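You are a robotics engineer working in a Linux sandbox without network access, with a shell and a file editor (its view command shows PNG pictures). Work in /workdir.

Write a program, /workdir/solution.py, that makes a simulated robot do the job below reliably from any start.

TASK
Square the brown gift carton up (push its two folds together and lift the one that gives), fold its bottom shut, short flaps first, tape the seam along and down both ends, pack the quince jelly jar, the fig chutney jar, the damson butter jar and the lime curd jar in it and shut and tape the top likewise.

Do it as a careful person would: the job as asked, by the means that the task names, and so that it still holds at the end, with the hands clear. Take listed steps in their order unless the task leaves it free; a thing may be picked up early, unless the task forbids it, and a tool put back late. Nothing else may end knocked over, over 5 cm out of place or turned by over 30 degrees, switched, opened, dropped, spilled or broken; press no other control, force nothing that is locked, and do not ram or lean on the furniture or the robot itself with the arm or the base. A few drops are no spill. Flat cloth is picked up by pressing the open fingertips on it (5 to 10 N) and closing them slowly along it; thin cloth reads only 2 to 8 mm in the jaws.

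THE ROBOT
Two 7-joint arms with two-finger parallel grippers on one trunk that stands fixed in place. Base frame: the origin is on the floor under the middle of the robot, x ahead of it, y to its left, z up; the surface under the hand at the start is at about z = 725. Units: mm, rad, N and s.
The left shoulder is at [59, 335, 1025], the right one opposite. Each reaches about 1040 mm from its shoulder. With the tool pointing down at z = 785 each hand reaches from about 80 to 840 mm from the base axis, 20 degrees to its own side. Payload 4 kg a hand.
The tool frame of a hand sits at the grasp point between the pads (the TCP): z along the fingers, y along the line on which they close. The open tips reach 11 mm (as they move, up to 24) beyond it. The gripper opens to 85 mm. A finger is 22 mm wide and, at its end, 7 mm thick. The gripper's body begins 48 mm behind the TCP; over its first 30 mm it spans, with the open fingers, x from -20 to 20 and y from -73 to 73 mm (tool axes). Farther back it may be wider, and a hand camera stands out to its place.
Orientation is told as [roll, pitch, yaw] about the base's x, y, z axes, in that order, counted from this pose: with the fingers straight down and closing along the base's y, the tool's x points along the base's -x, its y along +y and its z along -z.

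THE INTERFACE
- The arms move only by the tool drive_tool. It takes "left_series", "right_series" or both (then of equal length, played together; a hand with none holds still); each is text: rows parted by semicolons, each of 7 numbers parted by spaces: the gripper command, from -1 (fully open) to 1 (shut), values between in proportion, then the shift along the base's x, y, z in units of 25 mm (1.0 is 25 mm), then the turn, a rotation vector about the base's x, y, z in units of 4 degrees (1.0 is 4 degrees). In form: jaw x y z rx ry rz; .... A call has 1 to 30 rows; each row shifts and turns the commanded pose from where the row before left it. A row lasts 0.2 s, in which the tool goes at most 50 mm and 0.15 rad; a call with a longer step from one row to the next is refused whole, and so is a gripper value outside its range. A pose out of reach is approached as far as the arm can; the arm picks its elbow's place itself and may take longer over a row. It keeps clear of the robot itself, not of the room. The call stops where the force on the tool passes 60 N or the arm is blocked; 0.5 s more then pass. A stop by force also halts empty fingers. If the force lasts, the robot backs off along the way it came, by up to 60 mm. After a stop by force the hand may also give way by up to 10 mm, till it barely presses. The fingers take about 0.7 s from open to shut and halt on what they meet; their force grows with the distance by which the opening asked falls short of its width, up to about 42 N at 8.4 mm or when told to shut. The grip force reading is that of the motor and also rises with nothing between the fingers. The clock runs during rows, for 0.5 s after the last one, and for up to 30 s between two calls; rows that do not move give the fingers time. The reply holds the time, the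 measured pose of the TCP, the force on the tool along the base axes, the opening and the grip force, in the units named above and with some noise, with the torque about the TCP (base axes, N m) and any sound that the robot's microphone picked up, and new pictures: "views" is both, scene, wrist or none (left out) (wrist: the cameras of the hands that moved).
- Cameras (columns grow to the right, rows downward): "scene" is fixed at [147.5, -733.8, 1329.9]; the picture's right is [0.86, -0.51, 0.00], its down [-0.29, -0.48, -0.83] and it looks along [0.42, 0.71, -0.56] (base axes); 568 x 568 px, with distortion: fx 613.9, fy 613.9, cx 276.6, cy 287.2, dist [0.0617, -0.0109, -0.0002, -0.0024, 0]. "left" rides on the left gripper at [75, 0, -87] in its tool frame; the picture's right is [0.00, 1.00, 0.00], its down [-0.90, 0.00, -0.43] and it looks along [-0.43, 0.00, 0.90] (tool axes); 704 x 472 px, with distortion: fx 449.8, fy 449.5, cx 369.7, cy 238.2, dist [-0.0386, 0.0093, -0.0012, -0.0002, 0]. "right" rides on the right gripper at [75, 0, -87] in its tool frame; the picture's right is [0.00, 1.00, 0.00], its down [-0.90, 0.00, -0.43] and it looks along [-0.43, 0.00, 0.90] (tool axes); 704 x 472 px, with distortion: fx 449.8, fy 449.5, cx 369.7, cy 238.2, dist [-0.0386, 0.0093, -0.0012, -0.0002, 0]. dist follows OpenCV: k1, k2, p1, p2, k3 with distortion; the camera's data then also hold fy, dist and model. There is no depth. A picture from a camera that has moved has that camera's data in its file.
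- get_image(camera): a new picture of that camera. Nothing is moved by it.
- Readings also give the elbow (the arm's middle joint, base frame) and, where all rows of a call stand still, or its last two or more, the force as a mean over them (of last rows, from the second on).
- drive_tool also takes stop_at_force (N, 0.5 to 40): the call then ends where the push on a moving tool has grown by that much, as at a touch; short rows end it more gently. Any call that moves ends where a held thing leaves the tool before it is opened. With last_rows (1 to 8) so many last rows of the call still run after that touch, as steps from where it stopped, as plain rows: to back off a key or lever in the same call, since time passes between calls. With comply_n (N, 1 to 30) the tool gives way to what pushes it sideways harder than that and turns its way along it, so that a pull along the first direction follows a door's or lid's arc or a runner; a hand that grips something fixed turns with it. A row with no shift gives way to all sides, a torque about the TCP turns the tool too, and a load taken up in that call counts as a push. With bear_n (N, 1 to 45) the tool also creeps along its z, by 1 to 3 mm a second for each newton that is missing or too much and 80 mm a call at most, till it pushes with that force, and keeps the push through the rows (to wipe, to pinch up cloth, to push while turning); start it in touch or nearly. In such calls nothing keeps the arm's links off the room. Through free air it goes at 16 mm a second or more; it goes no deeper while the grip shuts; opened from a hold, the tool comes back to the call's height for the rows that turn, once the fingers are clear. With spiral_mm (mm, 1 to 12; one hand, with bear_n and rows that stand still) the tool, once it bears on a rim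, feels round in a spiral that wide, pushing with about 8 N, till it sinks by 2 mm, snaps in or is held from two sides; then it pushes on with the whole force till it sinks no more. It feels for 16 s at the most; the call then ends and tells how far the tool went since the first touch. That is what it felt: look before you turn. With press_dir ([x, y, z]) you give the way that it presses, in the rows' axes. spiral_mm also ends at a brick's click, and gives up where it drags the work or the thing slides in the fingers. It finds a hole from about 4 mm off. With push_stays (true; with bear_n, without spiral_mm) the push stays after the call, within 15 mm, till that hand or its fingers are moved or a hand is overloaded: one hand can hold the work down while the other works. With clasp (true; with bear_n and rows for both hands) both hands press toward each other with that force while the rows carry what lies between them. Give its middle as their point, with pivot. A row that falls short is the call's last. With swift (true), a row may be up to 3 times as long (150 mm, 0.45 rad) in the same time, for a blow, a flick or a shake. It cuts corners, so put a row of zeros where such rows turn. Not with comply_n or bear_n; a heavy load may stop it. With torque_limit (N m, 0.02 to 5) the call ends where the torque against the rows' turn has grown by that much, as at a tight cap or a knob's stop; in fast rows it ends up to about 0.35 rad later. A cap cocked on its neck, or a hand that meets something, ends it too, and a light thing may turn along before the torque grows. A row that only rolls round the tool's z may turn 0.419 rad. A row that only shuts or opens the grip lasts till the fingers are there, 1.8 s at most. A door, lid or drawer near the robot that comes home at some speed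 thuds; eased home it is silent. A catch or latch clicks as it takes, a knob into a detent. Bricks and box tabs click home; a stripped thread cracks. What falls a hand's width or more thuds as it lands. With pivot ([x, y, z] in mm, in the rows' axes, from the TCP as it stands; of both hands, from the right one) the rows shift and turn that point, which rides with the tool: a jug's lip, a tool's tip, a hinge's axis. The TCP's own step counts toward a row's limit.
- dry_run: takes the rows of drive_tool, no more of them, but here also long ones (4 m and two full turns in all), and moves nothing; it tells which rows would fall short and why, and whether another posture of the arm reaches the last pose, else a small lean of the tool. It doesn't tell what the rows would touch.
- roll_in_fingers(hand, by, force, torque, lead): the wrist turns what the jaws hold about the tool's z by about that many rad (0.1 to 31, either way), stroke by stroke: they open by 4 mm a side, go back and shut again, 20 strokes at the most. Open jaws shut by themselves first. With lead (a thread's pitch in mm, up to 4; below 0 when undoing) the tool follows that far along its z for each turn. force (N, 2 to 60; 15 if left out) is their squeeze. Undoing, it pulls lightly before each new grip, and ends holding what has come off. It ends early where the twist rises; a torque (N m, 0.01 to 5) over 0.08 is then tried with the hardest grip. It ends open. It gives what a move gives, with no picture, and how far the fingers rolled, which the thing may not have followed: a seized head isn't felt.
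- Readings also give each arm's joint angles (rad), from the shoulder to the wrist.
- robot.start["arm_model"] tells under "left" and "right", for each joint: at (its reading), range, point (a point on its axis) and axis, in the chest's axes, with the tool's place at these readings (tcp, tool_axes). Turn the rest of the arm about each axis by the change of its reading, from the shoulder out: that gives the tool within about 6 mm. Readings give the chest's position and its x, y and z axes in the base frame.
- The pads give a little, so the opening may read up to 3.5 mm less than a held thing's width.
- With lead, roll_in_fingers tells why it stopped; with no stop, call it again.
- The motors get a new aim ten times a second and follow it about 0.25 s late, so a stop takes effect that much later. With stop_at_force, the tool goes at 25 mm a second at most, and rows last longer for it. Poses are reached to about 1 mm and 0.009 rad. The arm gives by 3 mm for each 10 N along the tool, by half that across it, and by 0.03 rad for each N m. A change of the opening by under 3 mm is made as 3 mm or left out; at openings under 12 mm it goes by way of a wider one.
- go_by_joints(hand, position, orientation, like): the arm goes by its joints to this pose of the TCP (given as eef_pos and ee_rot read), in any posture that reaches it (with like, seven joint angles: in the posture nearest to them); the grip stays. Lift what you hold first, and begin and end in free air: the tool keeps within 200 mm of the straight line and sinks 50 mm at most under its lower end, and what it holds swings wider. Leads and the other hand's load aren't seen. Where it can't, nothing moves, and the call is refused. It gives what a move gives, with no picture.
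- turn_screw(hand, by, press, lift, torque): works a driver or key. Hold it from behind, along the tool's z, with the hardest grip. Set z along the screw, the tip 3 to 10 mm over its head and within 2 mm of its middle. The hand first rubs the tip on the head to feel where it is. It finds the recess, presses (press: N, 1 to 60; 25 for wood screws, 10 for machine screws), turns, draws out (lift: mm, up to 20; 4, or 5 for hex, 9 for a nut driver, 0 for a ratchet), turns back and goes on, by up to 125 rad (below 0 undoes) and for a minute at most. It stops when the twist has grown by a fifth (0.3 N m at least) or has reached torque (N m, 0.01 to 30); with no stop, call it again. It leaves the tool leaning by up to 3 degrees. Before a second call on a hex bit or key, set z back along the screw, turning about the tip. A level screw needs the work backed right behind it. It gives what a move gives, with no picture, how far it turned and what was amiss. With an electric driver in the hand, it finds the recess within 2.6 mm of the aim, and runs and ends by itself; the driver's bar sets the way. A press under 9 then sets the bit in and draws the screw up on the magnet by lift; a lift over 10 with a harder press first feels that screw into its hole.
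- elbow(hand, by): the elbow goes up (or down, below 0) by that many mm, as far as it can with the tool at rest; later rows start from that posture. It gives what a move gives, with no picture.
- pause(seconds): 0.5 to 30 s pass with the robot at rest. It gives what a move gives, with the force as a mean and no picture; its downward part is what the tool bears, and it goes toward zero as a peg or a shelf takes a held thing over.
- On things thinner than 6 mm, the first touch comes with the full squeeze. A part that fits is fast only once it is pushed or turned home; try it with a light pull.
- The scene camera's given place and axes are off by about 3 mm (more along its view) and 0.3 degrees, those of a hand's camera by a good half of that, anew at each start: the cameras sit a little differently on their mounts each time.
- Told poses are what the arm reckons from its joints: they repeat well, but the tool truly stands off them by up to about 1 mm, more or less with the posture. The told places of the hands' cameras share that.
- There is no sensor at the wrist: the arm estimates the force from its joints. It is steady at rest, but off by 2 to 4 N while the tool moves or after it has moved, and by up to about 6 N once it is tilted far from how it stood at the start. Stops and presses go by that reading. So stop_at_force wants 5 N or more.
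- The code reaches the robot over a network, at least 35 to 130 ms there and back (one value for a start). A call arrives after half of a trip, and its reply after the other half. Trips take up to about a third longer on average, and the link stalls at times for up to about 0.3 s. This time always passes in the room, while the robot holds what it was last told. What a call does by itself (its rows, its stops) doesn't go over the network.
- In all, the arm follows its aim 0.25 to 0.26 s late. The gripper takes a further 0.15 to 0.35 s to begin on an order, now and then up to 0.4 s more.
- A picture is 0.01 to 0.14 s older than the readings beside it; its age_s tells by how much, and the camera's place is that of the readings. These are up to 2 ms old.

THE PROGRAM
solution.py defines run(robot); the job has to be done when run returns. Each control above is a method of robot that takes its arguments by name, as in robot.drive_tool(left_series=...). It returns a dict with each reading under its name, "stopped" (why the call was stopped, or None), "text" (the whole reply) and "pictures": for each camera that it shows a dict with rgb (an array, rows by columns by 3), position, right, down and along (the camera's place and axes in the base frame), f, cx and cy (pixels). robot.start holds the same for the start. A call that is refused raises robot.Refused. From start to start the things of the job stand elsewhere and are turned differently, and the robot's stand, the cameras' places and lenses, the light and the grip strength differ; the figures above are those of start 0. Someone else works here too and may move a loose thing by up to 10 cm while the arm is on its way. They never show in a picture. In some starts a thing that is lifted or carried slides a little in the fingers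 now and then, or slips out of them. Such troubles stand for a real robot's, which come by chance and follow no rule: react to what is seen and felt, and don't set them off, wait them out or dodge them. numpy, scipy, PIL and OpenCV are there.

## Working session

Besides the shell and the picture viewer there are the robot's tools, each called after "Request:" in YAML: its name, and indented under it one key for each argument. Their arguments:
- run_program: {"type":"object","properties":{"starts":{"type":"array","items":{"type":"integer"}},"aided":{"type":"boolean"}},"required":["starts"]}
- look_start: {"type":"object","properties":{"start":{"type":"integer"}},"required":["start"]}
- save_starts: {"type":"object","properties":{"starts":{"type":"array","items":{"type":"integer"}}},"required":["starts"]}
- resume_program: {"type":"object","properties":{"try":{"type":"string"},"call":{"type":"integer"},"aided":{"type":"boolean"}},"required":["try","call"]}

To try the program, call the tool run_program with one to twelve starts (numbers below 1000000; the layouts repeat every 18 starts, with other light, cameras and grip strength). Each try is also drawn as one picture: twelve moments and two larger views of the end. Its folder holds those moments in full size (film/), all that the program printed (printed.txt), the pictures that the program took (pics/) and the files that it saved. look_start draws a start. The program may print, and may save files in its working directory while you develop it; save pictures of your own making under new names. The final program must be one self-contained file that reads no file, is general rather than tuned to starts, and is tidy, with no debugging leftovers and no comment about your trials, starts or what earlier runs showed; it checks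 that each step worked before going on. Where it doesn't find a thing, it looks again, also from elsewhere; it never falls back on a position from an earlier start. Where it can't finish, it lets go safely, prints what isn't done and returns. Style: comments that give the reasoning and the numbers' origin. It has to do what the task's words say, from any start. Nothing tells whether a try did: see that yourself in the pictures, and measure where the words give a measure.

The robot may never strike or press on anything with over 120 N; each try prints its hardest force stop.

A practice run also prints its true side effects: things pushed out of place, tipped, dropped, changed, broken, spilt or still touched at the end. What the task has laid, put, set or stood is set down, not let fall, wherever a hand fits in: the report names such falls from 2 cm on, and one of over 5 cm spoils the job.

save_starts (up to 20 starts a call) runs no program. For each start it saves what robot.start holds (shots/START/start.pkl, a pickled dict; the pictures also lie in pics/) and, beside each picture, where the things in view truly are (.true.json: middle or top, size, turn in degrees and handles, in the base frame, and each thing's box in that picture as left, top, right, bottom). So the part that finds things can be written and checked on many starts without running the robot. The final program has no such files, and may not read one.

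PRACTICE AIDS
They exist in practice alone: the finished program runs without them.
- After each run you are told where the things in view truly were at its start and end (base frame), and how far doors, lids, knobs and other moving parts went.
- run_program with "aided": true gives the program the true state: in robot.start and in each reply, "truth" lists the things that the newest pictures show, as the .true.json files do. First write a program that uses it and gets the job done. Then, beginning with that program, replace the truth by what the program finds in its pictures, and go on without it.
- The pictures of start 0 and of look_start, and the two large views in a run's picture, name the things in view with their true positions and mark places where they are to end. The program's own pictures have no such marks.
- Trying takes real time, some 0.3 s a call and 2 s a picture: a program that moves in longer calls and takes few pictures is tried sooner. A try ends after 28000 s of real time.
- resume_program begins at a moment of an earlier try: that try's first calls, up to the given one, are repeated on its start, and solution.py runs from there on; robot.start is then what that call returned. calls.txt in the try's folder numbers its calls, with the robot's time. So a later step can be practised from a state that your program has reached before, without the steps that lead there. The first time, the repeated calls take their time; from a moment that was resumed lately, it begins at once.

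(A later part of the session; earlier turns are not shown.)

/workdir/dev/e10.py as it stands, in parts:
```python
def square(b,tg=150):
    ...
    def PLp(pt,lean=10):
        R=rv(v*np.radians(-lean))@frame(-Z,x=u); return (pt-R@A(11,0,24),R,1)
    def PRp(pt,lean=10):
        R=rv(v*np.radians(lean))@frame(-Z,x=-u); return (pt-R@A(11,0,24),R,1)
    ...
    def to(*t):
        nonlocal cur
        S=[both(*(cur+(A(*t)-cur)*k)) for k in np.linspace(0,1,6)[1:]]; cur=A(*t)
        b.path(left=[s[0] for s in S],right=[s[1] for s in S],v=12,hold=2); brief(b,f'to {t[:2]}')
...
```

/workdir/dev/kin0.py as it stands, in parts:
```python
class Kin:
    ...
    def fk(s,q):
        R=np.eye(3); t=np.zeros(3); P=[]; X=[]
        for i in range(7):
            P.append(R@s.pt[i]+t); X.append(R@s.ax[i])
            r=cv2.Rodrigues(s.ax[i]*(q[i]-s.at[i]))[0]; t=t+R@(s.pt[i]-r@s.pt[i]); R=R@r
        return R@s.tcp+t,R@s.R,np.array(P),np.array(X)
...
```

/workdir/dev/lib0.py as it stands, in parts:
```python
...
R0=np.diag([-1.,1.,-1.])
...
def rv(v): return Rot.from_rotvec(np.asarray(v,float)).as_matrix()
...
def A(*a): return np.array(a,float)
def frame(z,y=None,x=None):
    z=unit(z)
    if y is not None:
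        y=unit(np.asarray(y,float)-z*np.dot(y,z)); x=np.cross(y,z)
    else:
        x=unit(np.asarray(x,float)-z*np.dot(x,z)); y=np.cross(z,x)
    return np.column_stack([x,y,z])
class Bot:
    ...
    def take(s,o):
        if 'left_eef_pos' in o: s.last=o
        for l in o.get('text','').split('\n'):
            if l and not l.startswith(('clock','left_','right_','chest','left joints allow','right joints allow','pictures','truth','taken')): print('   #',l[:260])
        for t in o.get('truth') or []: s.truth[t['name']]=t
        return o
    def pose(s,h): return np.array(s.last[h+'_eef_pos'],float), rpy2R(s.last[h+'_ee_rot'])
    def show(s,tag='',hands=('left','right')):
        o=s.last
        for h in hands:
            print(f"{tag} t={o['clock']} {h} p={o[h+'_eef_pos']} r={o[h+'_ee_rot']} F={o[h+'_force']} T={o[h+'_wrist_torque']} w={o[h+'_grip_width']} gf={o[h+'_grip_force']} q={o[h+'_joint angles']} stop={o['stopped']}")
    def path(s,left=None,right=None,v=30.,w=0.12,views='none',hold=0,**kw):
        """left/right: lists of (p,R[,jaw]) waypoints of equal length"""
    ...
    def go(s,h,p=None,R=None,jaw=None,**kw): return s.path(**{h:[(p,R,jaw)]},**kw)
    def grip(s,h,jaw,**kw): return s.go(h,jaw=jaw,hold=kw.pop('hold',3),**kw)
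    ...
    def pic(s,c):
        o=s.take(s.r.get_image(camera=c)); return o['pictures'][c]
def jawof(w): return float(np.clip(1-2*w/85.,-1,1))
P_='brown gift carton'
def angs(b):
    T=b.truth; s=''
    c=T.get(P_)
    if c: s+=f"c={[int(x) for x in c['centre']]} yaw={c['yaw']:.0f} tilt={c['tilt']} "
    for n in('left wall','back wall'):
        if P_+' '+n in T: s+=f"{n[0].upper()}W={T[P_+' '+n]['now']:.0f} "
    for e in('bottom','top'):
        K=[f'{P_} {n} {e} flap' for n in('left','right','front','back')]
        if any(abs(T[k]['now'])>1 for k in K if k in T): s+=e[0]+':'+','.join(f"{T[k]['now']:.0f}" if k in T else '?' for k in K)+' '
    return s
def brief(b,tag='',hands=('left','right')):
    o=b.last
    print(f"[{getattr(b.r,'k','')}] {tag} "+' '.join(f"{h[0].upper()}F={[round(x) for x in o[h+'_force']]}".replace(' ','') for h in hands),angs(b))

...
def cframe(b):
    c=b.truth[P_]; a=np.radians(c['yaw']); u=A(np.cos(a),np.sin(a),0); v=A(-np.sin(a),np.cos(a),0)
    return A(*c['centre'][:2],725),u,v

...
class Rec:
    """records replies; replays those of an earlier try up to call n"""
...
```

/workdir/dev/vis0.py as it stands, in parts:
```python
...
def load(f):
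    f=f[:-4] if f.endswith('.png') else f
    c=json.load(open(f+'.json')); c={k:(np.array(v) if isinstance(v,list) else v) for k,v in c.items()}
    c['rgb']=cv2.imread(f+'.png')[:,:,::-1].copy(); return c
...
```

```bash
cd /workdir; cat dev/e9.py; echo ------; cat dev/e10.py; echo -----; cat dev/e7.py; echo ----; cat dev/vis0.py; echo ----; cat dev/kin0.py
```

```text
def square(b,tg=150):
    O,u,v=cframe(b)
    def PLp(pt,lean=10):
        R=rv(v*np.radians(-lean))@frame(-Z,x=u); return (pt-R@A(11,0,24),R,1)
    def PRp(pt,lean=10):
        R=rv(v*np.radians(lean))@frame(-Z,x=-u); return (pt-R@A(11,0,24),R,1)
    def edge(h,x=11): p,R=b.pose(h); return p+R@A(x,0,24)
    a=O+u*-95; c=O+u*235; L0=6
    b.path(left=[PLp(a-u*6+Z*100,L0),PLp(a-u*6+Z*8,L0)],right=[PRp(c+u*6+Z*100,L0),PRp(c+u*6+Z*8,L0)]); brief(b,'down')
    b.path(left=[PLp(a-u*6+Z*0.5,L0)],right=[PRp(c+u*6+Z*0.5,L0)],v=3,hold=2); brief(b,'touch')
    zl,zr=edge('left',-11)[2],edge('right',-11)[2]; print('table',zl,zr)
    a[2]=zl+3.5; c[2]=zr+8.4; da=np.zeros(3); dc=np.zeros(3)
    for k in range(3):
        b.path(left=[PLp(a-u*3+da,L0)],right=[PRp(c+u*3+dc,L0)],hold=1)
        ea,ec=a[2]-edge('left')[2],c[2]-edge('right')[2]; print('err',ea,ec)
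        if max(abs(ea),abs(ec))<0.4: break
        da[2]+=0.7*ea; dc[2]+=0.7*ec
    s=4
    b.path(left=[PLp(a+u*s+da,L0)],right=[PRp(c-u*s+dc,L0)],v=2,hold=2); brief(b,'push'); print('err',a[2]-edge('left')[2],c[2]-edge('right')[2], (edge('right')-edge('left'))@u)
    b.path(left=[PLp(a+u*s+Z*18,L0)],right=[PRp(c-u*s-Z*3,L0)],v=3,hold=2); brief(b,'lift')
    while b.truth[P_+' left wall']['now']<3.5 and s<20:
        s+=2
        b.path(left=[PLp(a+u*s+Z*18,L0)],right=[PRp(c-u*s-Z*3,L0)],v=3,hold=2); brief(b,f'more{s}')
    def PL(th,B,sq=2):
        t=np.radians(th); r=190-sq
        return PLp(B-u*(r*np.cos(t))+Z*(r*np.sin(t)),L0+min(th,90)*0.2)
    def Bof(th): return a+u*190*np.cos(np.radians(min(th,90)))
    def PR(th):
        lean=L0+max(0,th-25)*0.65; pt=Bof(th)+u*138; pt[2]=zr+max(4.5,1+22*np.sin(np.radians(lean)))
        return PRp(pt,lean)
    for t0,t1 in((10,30),(30,60),(60,95)):
        T=np.arange(t0+5,t1+1,5)
        b.path(left=[PL(t,Bof(t)) for t in T],right=[PR(t) for t in T],v=20,hold=2); brief(b,f'th{t1}')
    b.go('right',b.cmd['right'][0]+u*70+Z*70); b.go('right',b.cmd['right'][0]+u*130+Z*130); brief(b,'right away')
    B=Bof(90); th=95
    for t in (110,125,135,145,tg):
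        b.path(left=[PL(x,B,2) for x in np.linspace(th,t,4)[1:]],v=12,hold=2); brief(b,f'to {t}'); th=t
    b.pic('scene')
    for t in (125,105,95,85,75,65):
        b.path(left=[PL(x,B,2) for x in np.linspace(th,t,4)[1:]],v=12,hold=2); brief(b,f'to {t}'); th=t
    b.go('left',b.cmd['left'][0]-u*30+Z*60); brief(b,'free'); b.pic('scene'); b.take(b.r.pause(seconds=10)); brief(b,'10s')
def run(robot):
    b=Bot(Rec(robot)); square(b)
------
def square(b,tg=150):
    O,u,v=cframe(b)
    def PLp(pt,lean=10):
        R=rv(v*np.radians(-lean))@frame(-Z,x=u); return (pt-R@A(11,0,24),R,1)
    def PRp(pt,lean=10):
        R=rv(v*np.radians(lean))@frame(-Z,x=-u); return (pt-R@A(11,0,24),R,1)
    def edge(h,x=11): p,R=b.pose(h); return p+R@A(x,0,24)
    a=O+u*-95; c=O+u*235; L0=6
    b.path(left=[PLp(a-u*6+Z*100,L0),PLp(a-u*6+Z*8,L0)],right=[PRp(c+u*6+Z*100,L0),PRp(c+u*6+Z*8,L0)]); brief(b,'down')
    b.path(left=[PLp(a-u*6+Z*0.5,L0)],right=[PRp(c+u*6+Z*0.5,L0)],v=3,hold=2); brief(b,'touch')
    zl,zr=edge('left',-11)[2],edge('right',-11)[2]; print('table',zl,zr)
    a[2]=zl+3.5; c[2]=zr+8.4; da=np.zeros(3); dc=np.zeros(3)
    for k in range(3):
        b.path(left=[PLp(a-u*3+da,L0)],right=[PRp(c+u*3+dc,L0)],hold=1)
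        ea,ec=a[2]-edge('left')[2],c[2]-edge('right')[2]; print('err',ea,ec)
        if max(abs(ea),abs(ec))<0.4: break
        da[2]+=0.7*ea; dc[2]+=0.7*ec
    s=4
    b.path(left=[PLp(a+u*s+da,L0)],right=[PRp(c-u*s+dc,L0)],v=2,hold=2); brief(b,'push'); print('err',a[2]-edge('left')[2],c[2]-edge('right')[2], (edge('right')-edge('left'))@u)
    b.path(left=[PLp(a+u*s+Z*18,L0)],right=[PRp(c-u*s-Z*3,L0)],v=3,hold=2); brief(b,'lift')
    while b.truth[P_+' left wall']['now']<3.5 and s<20:
        s+=2
        b.path(left=[PLp(a+u*s+Z*18,L0)],right=[PRp(c-u*s-Z*3,L0)],v=3,hold=2); brief(b,f'more{s}')
    def PL(th,B,sq=2):
        t=np.radians(th); r=190-sq
        return PLp(B-u*(r*np.cos(t))+Z*(r*np.sin(t)),L0+min(th,90)*0.2)
    def Bof(th): return a+u*190*np.cos(np.radians(min(th,90)))
    def PR(th):
        lean=L0+max(0,th-25)*0.65; pt=Bof(th)+u*138; pt[2]=zr+max(4.5,1+22*np.sin(np.radians(lean)))
        return PRp(pt,lean)
    for t0,t1 in((10,30),(30,60)):
        T=np.arange(t0+5,t1+1,5)
        b.path(left=[PL(t,Bof(t)) for t in T],right=[PR(t) for t in T],v=20,hold=2); brief(b,f'th{t1}')
    B0=Bof(60)
    def both(th,psi,lift,ll,lr):
        B=B0+Z*lift; e=lambda d:u*np.cos(np.radians(d))+Z*np.sin(np.radians(d))
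        return PLp(B+190*e(psi+180-th),ll),PRp(B+140*e(psi),lr)
    cur=A(60,0,4,18,29)
    def to(*t):
        nonlocal cur
        S=[both(*(cur+(A(*t)-cur)*k)) for k in np.linspace(0,1,6)[1:]]; cur=A(*t)
        b.path(left=[s[0] for s in S],right=[s[1] for s in S],v=12,hold=2); brief(b,f'to {t[:2]}')
    to(80,30,5,35,40); to(100,50,5,45,45); to(120,60,5,45,45); to(135,67,5,45,45); to(tg,tg/2,5,45,45)
    b.pic('scene'); brief(b)
    to(130,55,5,45,45); to(115,30,5,40,50); to(100,10,5,35,55); to(90,0,4,30,55); to(80,0,4,30,55); to(70,0,4,30,55); to(55,0,4,30,55)
    b.path(left=[(b.cmd['left'][0]-u*30+Z*60,None)],right=[(b.cmd['right'][0]+u*30+Z*60,None)]); brief(b,'free'); b.pic('scene'); b.take(b.r.pause(seconds=10)); brief(b,'10s')
def run(robot):
    b=Bot(Rec(robot,'013_start17',16)); square(b)
-----
def run(robot):
    b=Bot(Rec(robot)); t0=time.time()
    O,u,v=cframe(b); g=b.truth['red tape gun']; G0=Rz(g['yaw']); pg=A(*g['centre'])+G0@GRASP
    RL=Rx(-45)@Rz(90)@R0; tip=A(450,-200,733+9); pl=tip-RL@A(0,0,24)
    b.path(right=[(pg+Z*100,G0@R0,jawof(50)),(pg,G0@R0)],left=[(pl+Z*150,RL,1),(pl+Z*10,RL)]); gbrief(b,'at')
    b.grip('right',1); gbrief(b,'grip')
    b.go('left',pl-Z*10,stop_at_force=10); gbrief(b,'left down')
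    b.go('right',pg+Z*200,hold=3,views='scene'); gbrief(b,'lifted')
    y=-300
    b.go('right',*gunpose([540,y,800],45),hold=3,views='scene'); gbrief(b,'over')
    b.go('right',*gunpose([540,y,756],45),hold=3); gbrief(b,'near'); b.pic('left')
    for z in (748,745,742):
        b.go('right',*gunpose([540,y,z],45),hold=3); gbrief(b,f'z{z}')
    for x in (520,490,460):
        b.go('right',*gunpose([x,y,742],45),v=8); gbrief(b,f'x{x}')
    b.pic('left'); b.pic('scene')
    b.go('right',*gunpose([440,y,770],45),v=8); gbrief(b,f'up')
    b.pic('left'); b.pic('scene')
    b.go('right',*gunpose([400,y,800],45),v=8); gbrief(b,f'up')
    b.pic('left'); b.pic('scene')
    print(b.truth.keys())
    print(time.time()-t0)
----
import json,cv2,numpy as np
def load(f):
    f=f[:-4] if f.endswith('.png') else f
    c=json.load(open(f+'.json')); c={k:(np.array(v) if isinstance(v,list) else v) for k,v in c.items()}
    c['rgb']=cv2.imread(f+'.png')[:,:,::-1].copy(); return c
def Kof(c): return np.array([[c['f'],0,c['cx']],[0,c['fy'],c['cy']],[0,0,1.]])
def Rof(c): return np.array([c['right'],c['down'],c['along']])
def project(c,P):
    P=np.asarray(P,float); sh=P.shape[:-1]; q=(P.reshape(-1,3)-c['position'])@Rof(c).T
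    x=q[:,0]/q[:,2]; y=q[:,1]/q[:,2]; k1,k2,p1,p2,k3=c['dist']; r2=x*x+y*y; d=1+k1*r2+k2*r2*r2+k3*r2**3
    u=c['f']*(x*d+2*p1*x*y+p2*(r2+2*x*x))+c['cx']; v=c['fy']*(y*d+p1*(r2+2*y*y)+2*p2*x*y)+c['cy']
    bad=(q[:,2]<1)|(r2>2); u[bad]=-1e4; v[bad]=-1e4
    return np.stack([u,v],-1).reshape(*sh,2)
def ray(c,uv):
    n=cv2.undistortPoints(np.asarray(uv,float).reshape(-1,1,2),Kof(c),np.asarray(c['dist'],float)).reshape(-1,2)
    d=np.c_[n,np.ones(len(n))]@Rof(c); return d/np.linalg.norm(d,axis=1)[:,None]
def onz(c,uv,z):
    d=ray(c,uv); return c['position']+d*((z-c['position'][2])/d[:,2])[:,None]
def tri(obs):
    M=np.zeros((3,3)); b=np.zeros(3)
    for c,uv in obs:
        d=ray(c,[uv])[0]; N=np.eye(3)-np.outer(d,d); M+=N; b+=N@c['position']
    return np.linalg.solve(M,b)
def ortho(c,o,ex,ey,xr,yr,s):
    X,Y=np.meshgrid(np.arange(xr[0],xr[1],1/s),np.arange(yr[1],yr[0],-1/s))
    uv=project(c,np.asarray(o)+X[...,None]*np.asarray(ex)+Y[...,None]*np.asarray(ey)).astype(np.float32)
    return cv2.remap(c['rgb'],uv[...,0],uv[...,1],cv2.INTER_CUBIC)
def grid(im,xr,yr,s,st=10):
    im=im.copy()
    for x in range(int(np.ceil(xr[0]/st))*st,int(xr[1]),st):
        for y in range(int(np.ceil(yr[0]/st))*st,int(yr[1]),st):
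            cv2.circle(im,(int(round((x-xr[0])*s)),int(round((yr[1]-y)*s))),1,(0,255,255),-1)
        cv2.putText(im,str(x),(int((x-xr[0])*s)-10,12),0,0.35,(255,255,255),1)
    for y in range(int(np.ceil(yr[0]/st))*st,int(yr[1]),st): cv2.putText(im,str(y),(0,int((yr[1]-y)*s)+4),0,0.35,(255,255,255),1)
    return im
----
class Kin:
    def __init__(s,start,h):
        m=start['arm_model'][h]; C=np.array(start['chest axes']).T; c=np.array(start['chest position'])
        s.at=np.array(m['at']); s.lo,s.hi=np.array(m['range']).T
        s.pt=np.array(m['point'])@C.T+c; s.ax=np.array(m['axis'])@C.T; s.ax/=np.linalg.norm(s.ax,axis=1)[:,None]
        s.tcp=C@np.array(m['tcp'])+c; s.R=Rot.from_matrix(C@np.array(m['tool_axes']).T).as_matrix()
    def fk(s,q):
        R=np.eye(3); t=np.zeros(3); P=[]; X=[]
        for i in range(7):
            P.append(R@s.pt[i]+t); X.append(R@s.ax[i])
            r=cv2.Rodrigues(s.ax[i]*(q[i]-s.at[i]))[0]; t=t+R@(s.pt[i]-r@s.pt[i]); R=R@r
        return R@s.tcp+t,R@s.R,np.array(P),np.array(X)
    def ik(s,p,R,q,it=60,mg=0.05):
        q=np.array(q,float)
        for _ in range(it):
            pp,RR,P,X=s.fk(q); e=np.r_[(p-pp)/300,cv2.Rodrigues(R@RR.T)[0].ravel()]
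            if np.linalg.norm(e)<1e-3: return q,True
            J=np.vstack([np.cross(X,pp-P).T/300,X.T])
            d=J.T@np.linalg.solve(J@J.T+1e-3*np.eye(6),e)
            f=~(((q>=s.hi-mg)&(d>0))|((q<=s.lo+mg)&(d<0)))
            if not f.all(): J=J*f; d=J.T@np.linalg.solve(J@J.T+1e-3*np.eye(6),e)
            q=np.clip(q+d*min(1,0.4/max(1e-9,np.abs(d).max())),s.lo+mg,s.hi-mg)
        return q,False
```

View /workdir/start0/pics/000_scene.png

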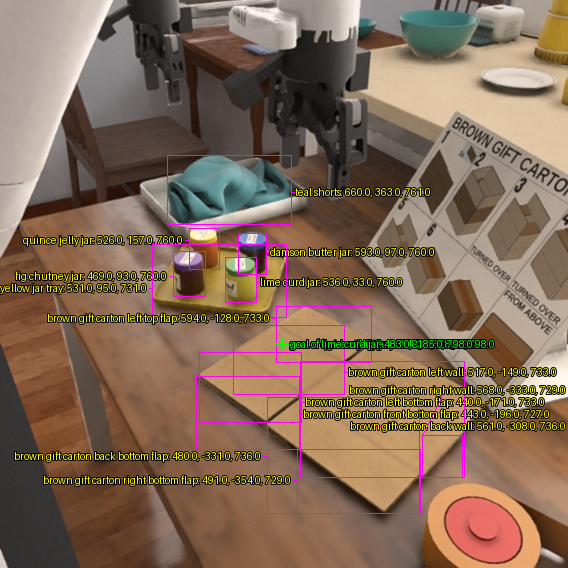

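```bash
cd /workdir; python3 -c "
import json
t=json.load(open('shots/17/pics/000_scene.true.json'))
for x in (t if isinstance(t,list) else t.get('things',t)):
    x.pop('box',None); print(x)
"; cat runs/014_start17/printed.txt | tail -20; ls runs/014_start17 runs/014_start17/*
```

```text
{'name': 'brown gift carton', 'centre': [478.0, -160.0, 727.0], 'size': [190.0, 96.0, 4.0], 'yaw': -97.0, 'tilt': 0, 'foot_top_z': [725.0, 728.0]}
{'name': 'quince jelly jar', 'centre': [424.0, 155.0, 760.0], 'size': [50.0, 50.0, 62.0], 'yaw': -123.0, 'tilt': 0, 'foot_top_z': [729.0, 791.0]}
{'name': 'brown gift carton inside', 'top': [436.0, -154.0, 798.0], 'size': [178.0, 128.0], 'yaw': -97.0}
{'name': 'fig chutney jar', 'centre': [393.0, 75.0, 760.0], 'size': [50.0, 50.0, 62.0], 'yaw': -114.0, 'tilt': 0, 'foot_top_z': [729.0, 791.0]}
{'name': 'damson butter jar', 'centre': [508.0, 123.0, 760.0], 'size': [50.0, 50.0, 62.0], 'yaw': -105.0, 'tilt': 0, 'foot_top_z': [729.0, 791.0]}
{'name': 'lime curd jar', 'centre': [476.0, 42.0, 760.0], 'size': [50.0, 50.0, 62.0], 'yaw': -96.0, 'tilt': 0, 'foot_top_z': [729.0, 791.0]}
{'name': 'yellow jar tray', 'centre': [450.0, 99.0, 731.0], 'size': [190.0, 200.0, 12.0], 'yaw': -111.0, 'tilt': 0, 'foot_top_z': [725.0, 737.0]}
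{'name': 'brown gift carton back wall', 'centre': [460.0, -298.0, 736.0], 'moves': 'turns', 'axis': [-0.99, 0.13, 0.0], 'pivot': [448.0, -393.0, 734.0], 'now': 178.0, 'shut_open': [90.0, 0.0]}
{'name': 'brown gift carton left wall', 'centre': [481.0, -135.0, 733.0], 'moves': 'turns', 'axis': [-0.99, 0.13, 0.0], 'pivot': [472.0, -204.0, 734.0], 'now': 2.0, 'shut_open': [90.0, 0.0]}
{'name': 'brown gift carton left top flap', 'centre': [560.0, -145.0, 733.0], 'handles': [[587.0, -149.0, 733.0]], 'moves': 'turns', 'axis': [0.13, 0.99, -0.03], 'pivot': [525.0, -140.0, 733.0], 'now': 0.0, 'shut_open': [90.0, 0.0]}
{'name': 'brown gift carton back top flap', 'centre': [543.0, -309.0, 736.0], 'handles': [[570.0, -313.0, 736.0]], 'moves': 'turns', 'axis': [0.13, 0.99, 0.0], 'pivot': [508.0, -305.0, 736.0], 'now': 0.0, 'shut_open': [90.0, 0.0]}
{'name': 'brown gift carton front top flap', 'centre': [561.0, -171.0, 727.0], 'handles': [[588.0, -174.0, 727.0]], 'moves': 'turns', 'axis': [-0.13, -0.99, 0.0], 'pivot': [526.0, -166.0, 727.0], 'now': 0.0, 'shut_open': [90.0, 0.0]}
{'name': 'brown gift carton right wall', 'centre': [457.0, -324.0, 729.0], 'moves': 'turns', 'axis': [-0.99, 0.13, 0.0], 'pivot': [466.0, -254.0, 728.0], 'now': 2.0, 'shut_open': [90.0, 0.0]}
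{'name': 'brown gift carton right top flap', 'centre': [536.0, -334.0, 729.0], 'handles': [[563.0, -337.0, 729.0]], 'moves': 'turns', 'axis': [-0.13, -0.99, 0.03], 'pivot': [500.0, -329.0, 729.0], 'now': -0.0, 'shut_open': [90.0, 0.0]}
{'name': 'brown gift carton left bottom flap', 'centre': [402.0, -124.0, 733.0], 'handles': [[372.0, -143.0, 734.0]], 'moves': 'turns', 'axis': [-0.13, -0.99, 0.03], 'pivot': [437.0, -129.0, 733.0], 'now': 0.0, 'shut_open': [90.0, 0.0]}
{'name': 'brown gift carton back bottom flap', 'centre': [377.0, -288.0, 736.0], 'handles': [[346.0, -314.0, 736.0]], 'moves': 'turns', 'axis': [-0.13, -0.99, 0.0], 'pivot': [412.0, -292.0, 736.0], 'now': 0.0, 'shut_open': [90.0, 0.0]}
[19] to (120, 60) LF=[1,1,-2] RF=[1,0,1] c=[484, -111, 814] yaw=-98 tilt=60 LW=120 BW=60 
[20] to (135, 67) LF=[1,3,0] RF=[-1,-2,-1] c=[483, -123, 821] yaw=-100 tilt=68 LW=135 BW=45 
Traceback (most recent call last):
  File "solution.py", line 175, in run
    b=Bot(Rec(robot,'013_start17',16)); square(b)
                                        ~~~~~~^^^
  File "solution.py", line 170, in square
    to(80,30,5,35,40); to(100,50,5,45,45); to(120,60,5,45,45); to(135,67,5,45,45); to(tg,tg/2,5,45,45)
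                                                                                   ~~^^^^^^^^^^^^^^^^^
  File "solution.py", line 169, in to
    b.path(left=[s[0] for s in S],right=[s[1] for s in S],v=12,hold=2); brief(b,f'to {t[:2]}')
    ~~~~~~^^^^^^^^^^^^^^^^^^^^^^^^^^^^^^^^^^^^^^^^^^^^^^^^^^^^^^^^^^^^
  File "solution.py", line 60, in path
    if e>20: raise RuntimeError(f'{h} short by {e:.0f}')
             ^^^^^^^^^^^^^^^^^^^^^^^^^^^^^^^^^^^^^^^^^^^
RuntimeError: left short by 23
runs/014_start17/calls.txt
runs/014_start17/film.png
runs/014_start17/printed.txt
runs/014_start17/rec.pkl
runs/014_start17/solution.py

runs/014_start17:
calls.txt
film
film.png
printed.txt
rec.pkl
solution.py

runs/014_start17/film:
00_0s.png
01_6s.png
02_6s.png
03_13s.png
04_13s.png
05_19s.png
06_19s.png
07_25s.png
08_25s.png
09_32s.png
10_32s.png
11_36s.png
```

```bash
cd /workdir/dev; python3 - <<'E'
s=open('e10.py').read()
a=s.index("; to(tg,tg/2,5,45,45)"); 
s=s[:a]+"""
    to(115,45,5,40,50); to(100,20,5,35,55); to(90,0,4,30,55); to(80,0,4,30,55); to(70,0,4,30,55); to(55,0,4,30,55)
    b.path(left=[(b.cmd['left'][0]-u*30+Z*60,None)],right=[(b.cmd['right'][0]+u*30+Z*60,None)]); brief(b,'free'); b.pic('scene'); b.take(b.r.pause(seconds=10)); brief(b,'10s')
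    for ll in (45,60):
      for gap in (140,100,60,30):
        pl=PLp(A(480,-200,900)-u*gap/2,ll); pr=PRp(A(480,-200,900)+u*gap/2,ll)
        def row(h,t):
            p,R=b.cmd[h]; return '1 '+' '.join(f'{x:.3f}' for x in [*((t[0]-p)/25),*(np.degrees(Rot.from_matrix(t[1]@R.T).as_rotvec())/4)])
        o=b.r.dry_run(left_series=row('left',pl),right_series=row('right',pr)); print(ll,gap,o['text'][:300].replace('\\n',' | '))
def run(robot):
    b=Bot(Rec(robot,'014_start17',20)); square(b)
"""
open('e11.py','w').write(s)
E
cat lib0.py e11.py > ../solution.py; tail -5 ../runs/014_start17/calls.txt | cut -c1-150
```

```text
17 28.0 s drive_tool
18 29.9 s drive_tool
19 31.9 s drive_tool
20 33.9 s drive_tool
21 35.9 s drive_tool
```

Request:
resume_program:
  try: "014_start17"
  call: 20
  aided: true

```text
start 17: the program ran to its end; ended at 59 s after 17 calls; force stops 0; side effects: none; picture: runs/015_start17/film.png
truly, at the start (base frame, mm): brown gift carton middle [478.0, -160.0, 727.0], turned -97.0 degrees; quince jelly jar middle [424.0, 155.0, 760.0], turned -123.0 degrees; brown gift carton inside top [436.0, -154.0, 798.0], turned -97.0 degrees; fig chutney jar middle [393.0, 75.0, 760.0], turned -114.0 degrees; damson butter jar middle [508.0, 123.0, 760.0], turned -105.0 degrees; lime curd jar middle [476.0, 42.0, 760.0], turned -96.0 degrees; yellow jar tray middle [450.0, 99.0, 731.0], turned -111.0 degrees; brown gift carton back wall middle [460.0, -298.0, 736.0], turned to 178.0 degrees (shut 90.0, open 0.0); brown gift carton left wall middle [481.0, -135.0, 733.0], turned to 2.0 degrees (shut 90.0, open 0.0); brown gift carton left top flap middle [560.0, -145.0, 733.0], turned to 0.0 degrees (shut 90.0, open 0.0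); brown gift carton back top flap middle [543.0, -309.0, 736.0], turned to 0.0 degrees (shut 90.0, open 0.0); brown gift carton front top flap middle [561.0, -171.0, 727.0], turned to 0.0 degrees (shut 90.0, open 0.0); brown gift carton right wall middle [457.0, -324.0, 729.0], turned to 2.0 degrees (shut 90.0, open 0.0); brown gift carton right top flap middle [536.0, -334.0, 729.0], turned to -0.0 degrees (shut 90.0, open 0.0); brown gift carton left bottom flap middle [402.0, -124.0, 733.0], turned to 0.0 degrees (shut 90.0, open 0.0); brown gift carton back bottom flap middle [377.0, -288.0, 736.0], turned to 0.0 degrees (shut 90.0, open 0.0)
truly, at the end (base frame, mm): brown gift carton middle [487.0, -124.0, 816.0], turned -99.0 degrees; quince jelly jar middle [424.0, 155.0, 760.0], turned -123.0 degrees; fig chutney jar middle [393.0, 75.0, 760.0], turned -114.0 degrees; damson butter jar middle [508.0, 123.0, 760.0], turned -105.0 degrees; lime curd jar middle [476.0, 42.0, 760.0], turned -96.0 degrees; brown gift carton back wall middle [464.0, -265.0, 818.0], turned to 111.7 degrees (shut 90.0, open 0.0); brown gift carton back top flap middle [547.0, -279.0, 818.0], turned to 0.0 degrees (shut 90.0, open 0.0); brown gift carton back bottom flap middle [381.0, -252.0, 818.0], turned to 0.0 degrees (shut 90.0, open 0.0); brown gift carton left wall middle [481.0, -160.0, 907.0], turned to 68.3 degrees (shut 90.0, open 0.0); brown gift carton left bottom flap middle [403.0, -147.0, 907.0], turned to 0.0 degrees (shut 90.0, open 0.0); brown gift carton left top flap middle [560.0, -173.0, 907.0], turned to 0.0 degrees (shut 90.0, open 0.0); brown gift carton front bottom flap middle [405.0, -110.0, 816.0], turned to -0.0 degrees (shut 90.0, open 0.0); brown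 gift carton front top flap middle [570.0, -138.0, 816.0], turned to -0.0 degrees (shut 90.0, open 0.0); red tape gun middle [485.0, -568.0, 754.0], turned 10.0 degrees; yellow jar tray middle [450.0, 99.0, 731.0], turned -111.0 degrees; parcel leaflet middle [839.0, -294.0, 858.0], turned -72.0 degrees
truly, parts that move: brown gift carton back wall turns from 90 (shut) to 0 (open) degrees: 178 at the start, 45 to 178 on the way, 111.7 at the end; brown gift carton left wall turns from 90 (shut) to 0 (open) degrees: 2 at the start, 2 to 135 on the way, 68.3 at the end; brown gift carton left top flap turns from 90 (shut) to 0 (open) degrees: 0 at the start, 0 to 0 on the way, 0 at the end; brown gift carton back top flap turns from 90 (shut) to 0 (open) degrees: 0 at the start, 0 to 0 on the way, 0 at the end; brown gift carton front top flap turns from 90 (shut) to 0 (open) degrees: 0 at the start, 0 to 0 on the way, -0 at the end; brown gift carton right wall turns from 90 (shut) to 0 (open) degrees: 2 at the start, 2 to 2 on the way, 2 at the end; brown gift carton right top flap turns from 90 (shut) to 0 (open) degrees: -0 at the start, -0 to 0.3 on the way, 0.3 at the end; brown gift carton left bottom flap turns from 90 (shut) to 0 (open) degrees: 0 at the start, 0 to 0 on the way, 0 at the end
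[20] to (135, 67) LF=[1,3,0] RF=[-1,-2,-1] c=[483, -123, 821] yaw=-100 tilt=68 LW=135 BW=45 
[21] to (115, 45) LF=[2,0,-2] RF=[-1,0,1] c=[484, -126, 822] yaw=-97 tilt=71 LW=115 BW=65 
[22] to (100, 20) LF=[2,1,-2] RF=[-2,0,2] c=[482, -141, 826] yaw=-92 tilt=80 LW=101 BW=79 
[23] to (90, 0) LF=[2,1,3] RF=[-4,-2,28] c=[482, -155, 823] yaw=-98 tilt=88 LW=95 BW=85 
[24] to (80, 0) LF=[2,1,1] RF=[-4,-3,28] c=[484, -139, 821] yaw=-97 tilt=78 LW=84 BW=96 
[25] to (70, 0) LF=[1,0,0] RF=[-4,-2,28] c=[488, -121, 815] yaw=-99 tilt=67 LW=73 BW=107 
[26] to (55, 0) LF=[0,0,0] RF=[-4,-3,28] c=[488, -117, 813] yaw=-99 tilt=64 LW=70 BW=110 
[27] free LF=[1,0,-2] RF=[-1,1,1] c=[487, -124, 816] yaw=-99 tilt=68 LW=68 BW=112 
[29] 10s LF=[0,0,-2] RF=[-1,0,1] c=[487, -124, 816] yaw=-99 tilt=68 LW=68 BW=112 
45 140 every row is in reach
45 100 every row is in reach
45 60 every row is in reach
45 30 every row is in reach
60 140 every row is in reach
60 100 every row is in reach
60 60 every row is in reach
60 30 every row is in reach
```

```bash
cd /workdir/dev; cat > e12.py <<'E'
def square(b):
    O,u,v=cframe(b)
    def PLp(pt,lean=10):
        R=rv(v*np.radians(-lean))@frame(-Z,x=u); return (pt-R@A(11,0,24),R,1)
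    def PRp(pt,lean=10):
        R=rv(v*np.radians(lean))@frame(-Z,x=-u); return (pt-R@A(11,0,24),R,1)
    def edge(h,x=11): p,R=b.pose(h); return p+R@A(x,0,24)
    a=O+u*-95; c=O+u*235; L0=6
    b.path(left=[PLp(a-u*6+Z*100,L0),PLp(a-u*6+Z*8,L0)],right=[PRp(c+u*6+Z*100,L0),PRp(c+u*6+Z*8,L0)]); brief(b,'down')
    b.path(left=[PLp(a-u*6+Z*0.5,L0)],right=[PRp(c+u*6+Z*0.5,L0)],v=3,hold=2); brief(b,'touch')
    zl,zr=edge('left',-11)[2],edge('right',-11)[2]
    a[2]=zl+3.5; c[2]=zr+8.4; da=np.zeros(3); dc=np.zeros(3)
    for k in range(3):
        b.path(left=[PLp(a-u*3+da,L0)],right=[PRp(c+u*3+dc,L0)],hold=1)
        ea,ec=a[2]-edge('left')[2],c[2]-edge('right')[2]
        if max(abs(ea),abs(ec))<0.4: break
        da[2]+=0.7*ea; dc[2]+=0.7*ec
    s=4
    b.path(left=[PLp(a+u*s+da,L0)],right=[PRp(c-u*s+dc,L0)],v=2,hold=2); brief(b,'push')
    b.path(left=[PLp(a+u*s+Z*18,L0)],right=[PRp(c-u*s-Z*3,L0)],v=3,hold=2); brief(b,'lift')
    while b.truth[P_+' left wall']['now']<3.5 and s<20:
        s+=2
        b.path(left=[PLp(a+u*s+Z*18,L0)],right=[PRp(c-u*s-Z*3,L0)],v=3,hold=2); brief(b,f'more{s}')
    def PL(th,B,sq=2):
        t=np.radians(th); r=190-sq
        return PLp(B-u*(r*np.cos(t))+Z*(r*np.sin(t)),L0+min(th,90)*0.2)
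    def Bof(th): return a+u*190*np.cos(np.radians(min(th,90)))
    def PR(th):
        lean=L0+max(0,th-25)*0.65; pt=Bof(th)+u*138; pt[2]=zr+max(4.5,1+22*np.sin(np.radians(lean)))
        return PRp(pt,lean)
    for t0,t1 in((10,30),(30,60),(60,90)):
        T=np.arange(t0+5,t1+1,5)
        b.path(left=[PL(t,Bof(t)) for t in T],right=[PR(t) for t in T],v=20,hold=2); brief(b,f'th{t1}')
    b.go('right',b.cmd['right'][0]+u*70+Z*70,views='scene'); brief(b,'right away')
    return a,u,v
def T(b,n): return b.truth[P_+' '+n]
def dump(b,e):
    for n in('left','right','front','back'):
        t=T(b,f'{n} {e} flap'); print('   ',n,t['pivot'],t['axis'],t['centre'],t['now'])
def stand(b,a,u,v):
    t=T(b,'back bottom flap'); print(t['centre'],t['pivot'],a+u*141.75)
    be=np.radians(42); z=v*np.cos(be)-Z*np.sin(be); R=frame(z,x=-Z)
    p=A(*t['pivot'])+u*1.75-v*45; p[2]=805
    b.path(right=[(b.cmd['right'][0]+u*40+Z*60,None,jawof(50)),(p-z*70+u*120,R),(p-z*70,R)]); b.show('pre',['right'])
    b.go('right',p,v=15,views='scene'); brief(b,'at')
    b.grip('right',1); brief(b,'pinch'); b.show('pinch',['right'])
    b.go('left',b.cmd['left'][0]-u*100+Z*60,views='scene'); brief(b,'left off')
    b.go('left',A(450,150,1050)); 
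    G0=np.column_stack([Z,-u,-v]); Rr=G0.T@R; pr=G0.T@(p-(A(*t['pivot'])))
    hinge=A(430,-270,725+167)
    b.go('right',p+Z*90); brief(b,'lift')
    b.go('right',hinge+pr+Z*50,Rr,views='scene',hold=2); brief(b,'turned'); b.show('',['right'])
    b.go('right',hinge+pr,Rr,v=8,views='scene',hold=2); brief(b,'down'); dump(b,'bottom')
    b.grip('right',jawof(40)); b.go('right',hinge+pr-Rr[:,2]*80,views='scene'); brief(b,'free')
    b.go('right',A(430,-400,1100),R0,views='both'); dump(b,'bottom')
def run(robot):
    b=Bot(Rec(robot)); a,u,v=square(b); stand(b,a,u,v)
E
cat lib0.py e12.py > ../solution.py
```

```text
(no output)
```

Request:
run_program:
  starts: [17]
  aided: true

```text
start 17: the program crashed; ended at 29 s after 16 calls; force stops 0; side effects: pc carton is still touched; picture: runs/016_start17/film.png
truly, at the start (base frame, mm): brown gift carton middle [478.0, -160.0, 727.0], turned -97.0 degrees; quince jelly jar middle [424.0, 155.0, 760.0], turned -123.0 degrees; brown gift carton inside top [436.0, -154.0, 798.0], turned -97.0 degrees; fig chutney jar middle [393.0, 75.0, 760.0], turned -114.0 degrees; damson butter jar middle [508.0, 123.0, 760.0], turned -105.0 degrees; lime curd jar middle [476.0, 42.0, 760.0], turned -96.0 degrees; yellow jar tray middle [450.0, 99.0, 731.0], turned -111.0 degrees; brown gift carton back wall middle [460.0, -298.0, 736.0], turned to 178.0 degrees (shut 90.0, open 0.0); brown gift carton left wall middle [481.0, -135.0, 733.0], turned to 2.0 degrees (shut 90.0, open 0.0); brown gift carton left top flap middle [560.0, -145.0, 733.0], turned to 0.0 degrees (shut 90.0, open 0.0); brown gift carton back top flap middle [543.0, -309.0, 736.0], turned to 0.0 degrees (shut 90.0, open 0.0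); brown gift carton front top flap middle [561.0, -171.0, 727.0], turned to 0.0 degrees (shut 90.0, open 0.0); brown gift carton right wall middle [457.0, -324.0, 729.0], turned to 2.0 degrees (shut 90.0, open 0.0); brown gift carton right top flap middle [536.0, -334.0, 729.0], turned to -0.0 degrees (shut 90.0, open 0.0); brown gift carton left bottom flap middle [402.0, -124.0, 733.0], turned to 0.0 degrees (shut 90.0, open 0.0); brown gift carton back bottom flap middle [377.0, -288.0, 736.0], turned to 0.0 degrees (shut 90.0, open 0.0)
truly, at the end (base frame, mm): brown gift carton middle [491.0, -66.0, 823.0], turned -99.0 degrees; quince jelly jar middle [424.0, 155.0, 760.0], turned -123.0 degrees; fig chutney jar middle [393.0, 75.0, 760.0], turned -114.0 degrees; damson butter jar middle [508.0, 123.0, 760.0], turned -105.0 degrees; lime curd jar middle [476.0, 42.0, 760.0], turned -96.0 degrees; brown gift carton left wall middle [481.0, -136.0, 920.0], turned to 89.2 degrees (shut 90.0, open 0.0); brown gift carton left top flap middle [560.0, -148.0, 920.0], turned to 0.1 degrees (shut 90.0, open 0.0); brown gift carton left bottom flap middle [402.0, -124.0, 920.0], turned to 0.1 degrees (shut 90.0, open 0.0); brown gift carton back bottom flap middle [387.0, -195.0, 824.0], turned to 0.0 degrees (shut 90.0, open 0.0); brown gift carton front top flap middle [574.0, -78.0, 823.0], turned to 0.0 degrees (shut 90.0, open 0.0); brown gift carton front bottom flap middle [408.0, -53.0, 823.0], turned to 0.0 degrees (shut 90.0, open 0.0); brown gift carton back wall middle [470.0, -208.0, 824.0], turned to 90.8 degrees (shut 90.0, open 0.0); brown gift carton back top flap middle [553.0, -221.0, 824.0], turned to -0.0 degrees (shut 90.0, open 0.0); yellow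 jar tray middle [450.0, 99.0, 731.0], turned -111.0 degrees; red tape gun middle [485.0, -568.0, 754.0], turned 10.0 degrees; parcel leaflet middle [839.0, -294.0, 858.0], turned -72.0 degrees
truly, parts that move: brown gift carton back wall turns from 90 (shut) to 0 (open) degrees: 178 at the start, 83.2 to 178 on the way, 90.8 at the end; brown gift carton left wall turns from 90 (shut) to 0 (open) degrees: 2 at the start, 2 to 96.8 on the way, 89.2 at the end; brown gift carton left top flap turns from 90 (shut) to 0 (open) degrees: 0 at the start, 0 to 0.1 on the way, 0.1 at the end; brown gift carton back top flap turns from 90 (shut) to 0 (open) degrees: 0 at the start, 0 to 0 on the way, -0 at the end; brown gift carton front top flap turns from 90 (shut) to 0 (open) degrees: 0 at the start, 0 to 0 on the way, 0 at the end; brown gift carton right wall turns from 90 (shut) to 0 (open) degrees: 2 at the start, 2 to 96.8 on the way, 96.8 at the end; brown gift carton right top flap turns from 90 (shut) to 0 (open) degrees: -0 at the start, -0 to -0 on the way, 0 at the end; brown gift carton left bottom flap turns from 90 (shut) to 0 (open) degrees: 0 at the start, 0 to 0.1 on the way, 0.1 at the end
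[1] down LF=[0,1,0] RF=[2,1,0] c=[478, -160, 727] yaw=-97 tilt=0 LW=2 BW=178 
[2] touch LF=[1,2,4] RF=[1,2,4] c=[478, -160, 727] yaw=-97 tilt=0 LW=2 BW=178 
[6] push LF=[1,4,1] RF=[1,-4,1] c=[478, -160, 727] yaw=-97 tilt=0 LW=2 BW=178 
[7] lift LF=[1,4,0] RF=[2,-2,1] c=[478, -160, 738] yaw=-97 tilt=4 LW=2 BW=178 
[8] more6 LF=[1,6,0] RF=[1,-5,1] c=[479, -160, 738] yaw=-97 tilt=4 LW=2 BW=178 
[9] more8 LF=[1,10,0] RF=[0,-8,1] c=[479, -160, 738] yaw=-98 tilt=4 LW=2 BW=178 
[10] more10 LF=[0,13,1] RF=[0,-11,2] c=[479, -159, 737] yaw=-98 tilt=3 LW=2 BW=178 
[11] more12 LF=[2,14,1] RF=[0,-13,2] c=[480, -159, 735] yaw=-98 tilt=5 LW=5 BW=175 
[12] th30 LF=[2,11,2] RF=[-1,-9,1] c=[482, -148, 790] yaw=-98 tilt=19 LW=6 BW=174 
[13] th60 LF=[2,1,1] RF=[-1,-2,1] c=[485, -111, 810] yaw=-98 tilt=60 LW=63 BW=117 
[14] th90 LF=[1,1,2] RF=[-1,-2,1] c=[492, -64, 823] yaw=81 tilt=90 LW=97 BW=83 
[15] right away LF=[1,0,2] RF=[-1,1,1] c=[491, -66, 823] yaw=-99 tilt=89 LW=89 BW=91 
[387.0, -195.0, 824.0] [422.0, -201.0, 824.0] [ 472.3026082  -206.40153259  728.20473208]
   # right hand out of reach, approached as far as the arm can: row 15 (row 15: joint 4 at its end (1 is at the shoulder); short by 8.0 mm and 0.122 rad)
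Traceback (most recent call last):
  File "solution.py", line 184, in run
    b=Bot(Rec(robot)); a,u,v=square(b); stand(b,a,u,v)
                                        ~~~~~^^^^^^^^^
  File "solution.py", line 171, in stand
    b.path(right=[(b.cmd['right'][0]+u*40+Z*60,None,jawof(50)),(p-z*70+u*120,R),(p-z*70,R)]); b.show('pre',['right'])
    ~~~~~~^^^^^^^^^^^^^^^^^^^^^^^^^^^^^^^^^^^^^^^^^^^^^^^^^^^^^^^^^^^^^^^^^^^^^^^^^^^^^^^^^^
  File "solution.py", line 60, in path
    if e>20: raise RuntimeError(f'{h} short by {e:.0f}')
             ^^^^^^^^^^^^^^^^^^^^^^^^^^^^^^^^^^^^^^^^^^^
RuntimeError: right short by 138
```

```bash
cd /workdir/dev; cat > t2.py <<'E'
exec(open('lib0.py').read()); exec(open('kin0.py').read())
st=pickle.load(open('../shots/17/start.pkl','rb'))
np.set_printoptions(precision=2,suppress=True)
for h in('left','right'):
    K=Kin(st,h); print(h,K.at,K.lo,K.hi); print(K.pt,K.ax,K.tcp)
    q=K.at.copy()
    for q4 in (K.lo[3],K.hi[3]):
        q[3]=q4; p,R,P,X=K.fk(q); print(q4,[np.linalg.norm(P[i]-P[1]).round() for i in range(7)])
import glob
for s in range(18):
    st=pickle.load(open(f'../shots/{s}/start.pkl','rb')); print(s,st['chest position'],st['left_eef_pos'],st['right_eef_pos'])
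E
python3 t2.py
```

```text
left [-0.08  0.61 -0.74  1.43  0.42  1.26  2.44] [-3.05 -2.2  -3.05  0.03 -3.05 -2.04 -3.05] [3.05 2.2  3.05 2.53 3.05 2.04 3.05]
[[  59.77  330.02  896.3 ]
 [  59.37  335.42 1024.7 ]
 [ 178.66  350.77 1197.4 ]
 [ 295.36  354.92 1372.5 ]
 [ 443.41  221.48 1311.4 ]
 [ 520.14  156.01 1279.1 ]
 [ 519.94  155.71 1111.6 ]] [[ 0.    0.   -1.  ]
 [-0.08  1.    0.  ]
 [ 0.57  0.04  0.82]
 [ 0.5   0.78 -0.39]
 [ 0.73 -0.62 -0.31]
 [ 0.65  0.76 -0.  ]
 [-0.   -0.   -1.  ]] [519.84 155.61 969.6 ]
0.03491 [np.float64(129.0), np.float64(0.0), np.float64(210.0), np.float64(421.0), np.float64(629.0), np.float64(735.0), np.float64(798.0)]
2.53073 [np.float64(129.0), np.float64(0.0), np.float64(210.0), np.float64(421.0), np.float64(275.0), np.float64(240.0), np.float64(109.0)]
right [-0.39  0.58 -1.08  1.46  0.51  1.4   2.44] [-3.05 -2.2  -3.05  0.03 -3.05 -2.04 -3.05] [3.05 2.2  3.05 2.53 3.05 2.04 3.05]
[[  60.03 -329.98  896.3 ]
 [  58.03 -334.98 1024.7 ]
 [ 162.25 -384.34 1200.7 ]
 [ 265.77 -423.19 1379.9 ]
 [ 419.01 -285.23 1348.4 ]
 [ 498.39 -217.3  1330.9 ]
 [ 498.39 -216.9  1163.5 ]] [[ 0.    0.    1.  ]
 [ 0.38  0.93  0.  ]
 [-0.51  0.21 -0.84]
 [-0.5   0.72  0.48]
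 [-0.75 -0.64  0.17]
 [-0.65  0.76  0.  ]
 [-0.   -0.    1.  ]] [ 498.49 -216.7  1021.4 ]
0.03491 [np.float64(129.0), np.float64(0.0), np.float64(210.0), np.float64(421.0), np.float64(629.0), np.float64(735.0), np.float64(776.0)]
2.53073 [np.float64(129.0), np.float64(0.0), np.float64(210.0), np.float64(421.0), np.float64(275.0), np.float64(239.0), np.float64(116.0)]
0 [-0.1, -0.1, 1024.8] [500.0, 213.3, 1033.0] [493.5, -227.6, 1061.0]
1 [-0.0, -0.0, 1024.9] [441.7, 128.0, 1054.3] [479.3, -256.8, 1027.8]
2 [0.0, 0.1, 1024.7] [433.2, 153.4, 1064.7] [501.2, -210.8, 1061.2]
3 [0.1, -0.1, 1024.8] [495.4, 224.0, 1035.7] [510.8, -185.6, 982.6]
4 [-0.2, 0.2, 1024.8] [423.8, 178.8, 1070.1] [503.9, -203.5, 998.3]
5 [0.0, 0.1, 1024.6] [496.7, 220.5, 994.7] [432.1, -157.4, 1064.0]
6 [-0.0, 0.1, 1024.7] [439.6, 133.1, 1059.2] [475.3, -263.6, 1041.9]
7 [-0.0, -0.2, 1024.9] [517.8, 353.3, 985.4] [452.9, -77.4, 1071.0]
8 [-0.2, 0.0, 1024.8] [445.6, 112.7, 1049.8] [497.8, -217.4, 1007.6]
9 [-0.1, -0.1, 1024.8] [497.7, 216.8, 984.0] [434.0, -151.6, 1065.1]
10 [-0.1, 0.1, 1024.9] [505.3, 199.3, 1025.6] [503.3, -204.5, 1015.5]
11 [-0.0, 0.1, 1024.8] [506.5, 197.7, 1007.2] [490.3, -235.0, 999.8]
12 [-0.0, -0.1, 1024.9] [497.4, 219.5, 1043.0] [558.9, -263.0, 970.2]
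13 [0.0, 0.0, 1024.8] [491.1, 389.6, 1055.9] [535.6, -90.7, 1012.9]
14 [-0.2, -0.1, 1024.9] [496.6, 221.4, 1016.9] [468.1, -276.5, 1010.7]
15 [-0.0, 0.0, 1024.6] [447.4, 105.5, 1047.1] [464.3, -283.6, 1021.7]
16 [0.1, 0.0, 1024.9] [506.8, 195.4, 1045.9] [512.4, -182.3, 980.6]
17 [-0.1, -0.0, 1024.7] [519.7, 155.7, 969.8] [498.4, -216.8, 1021.5]
```

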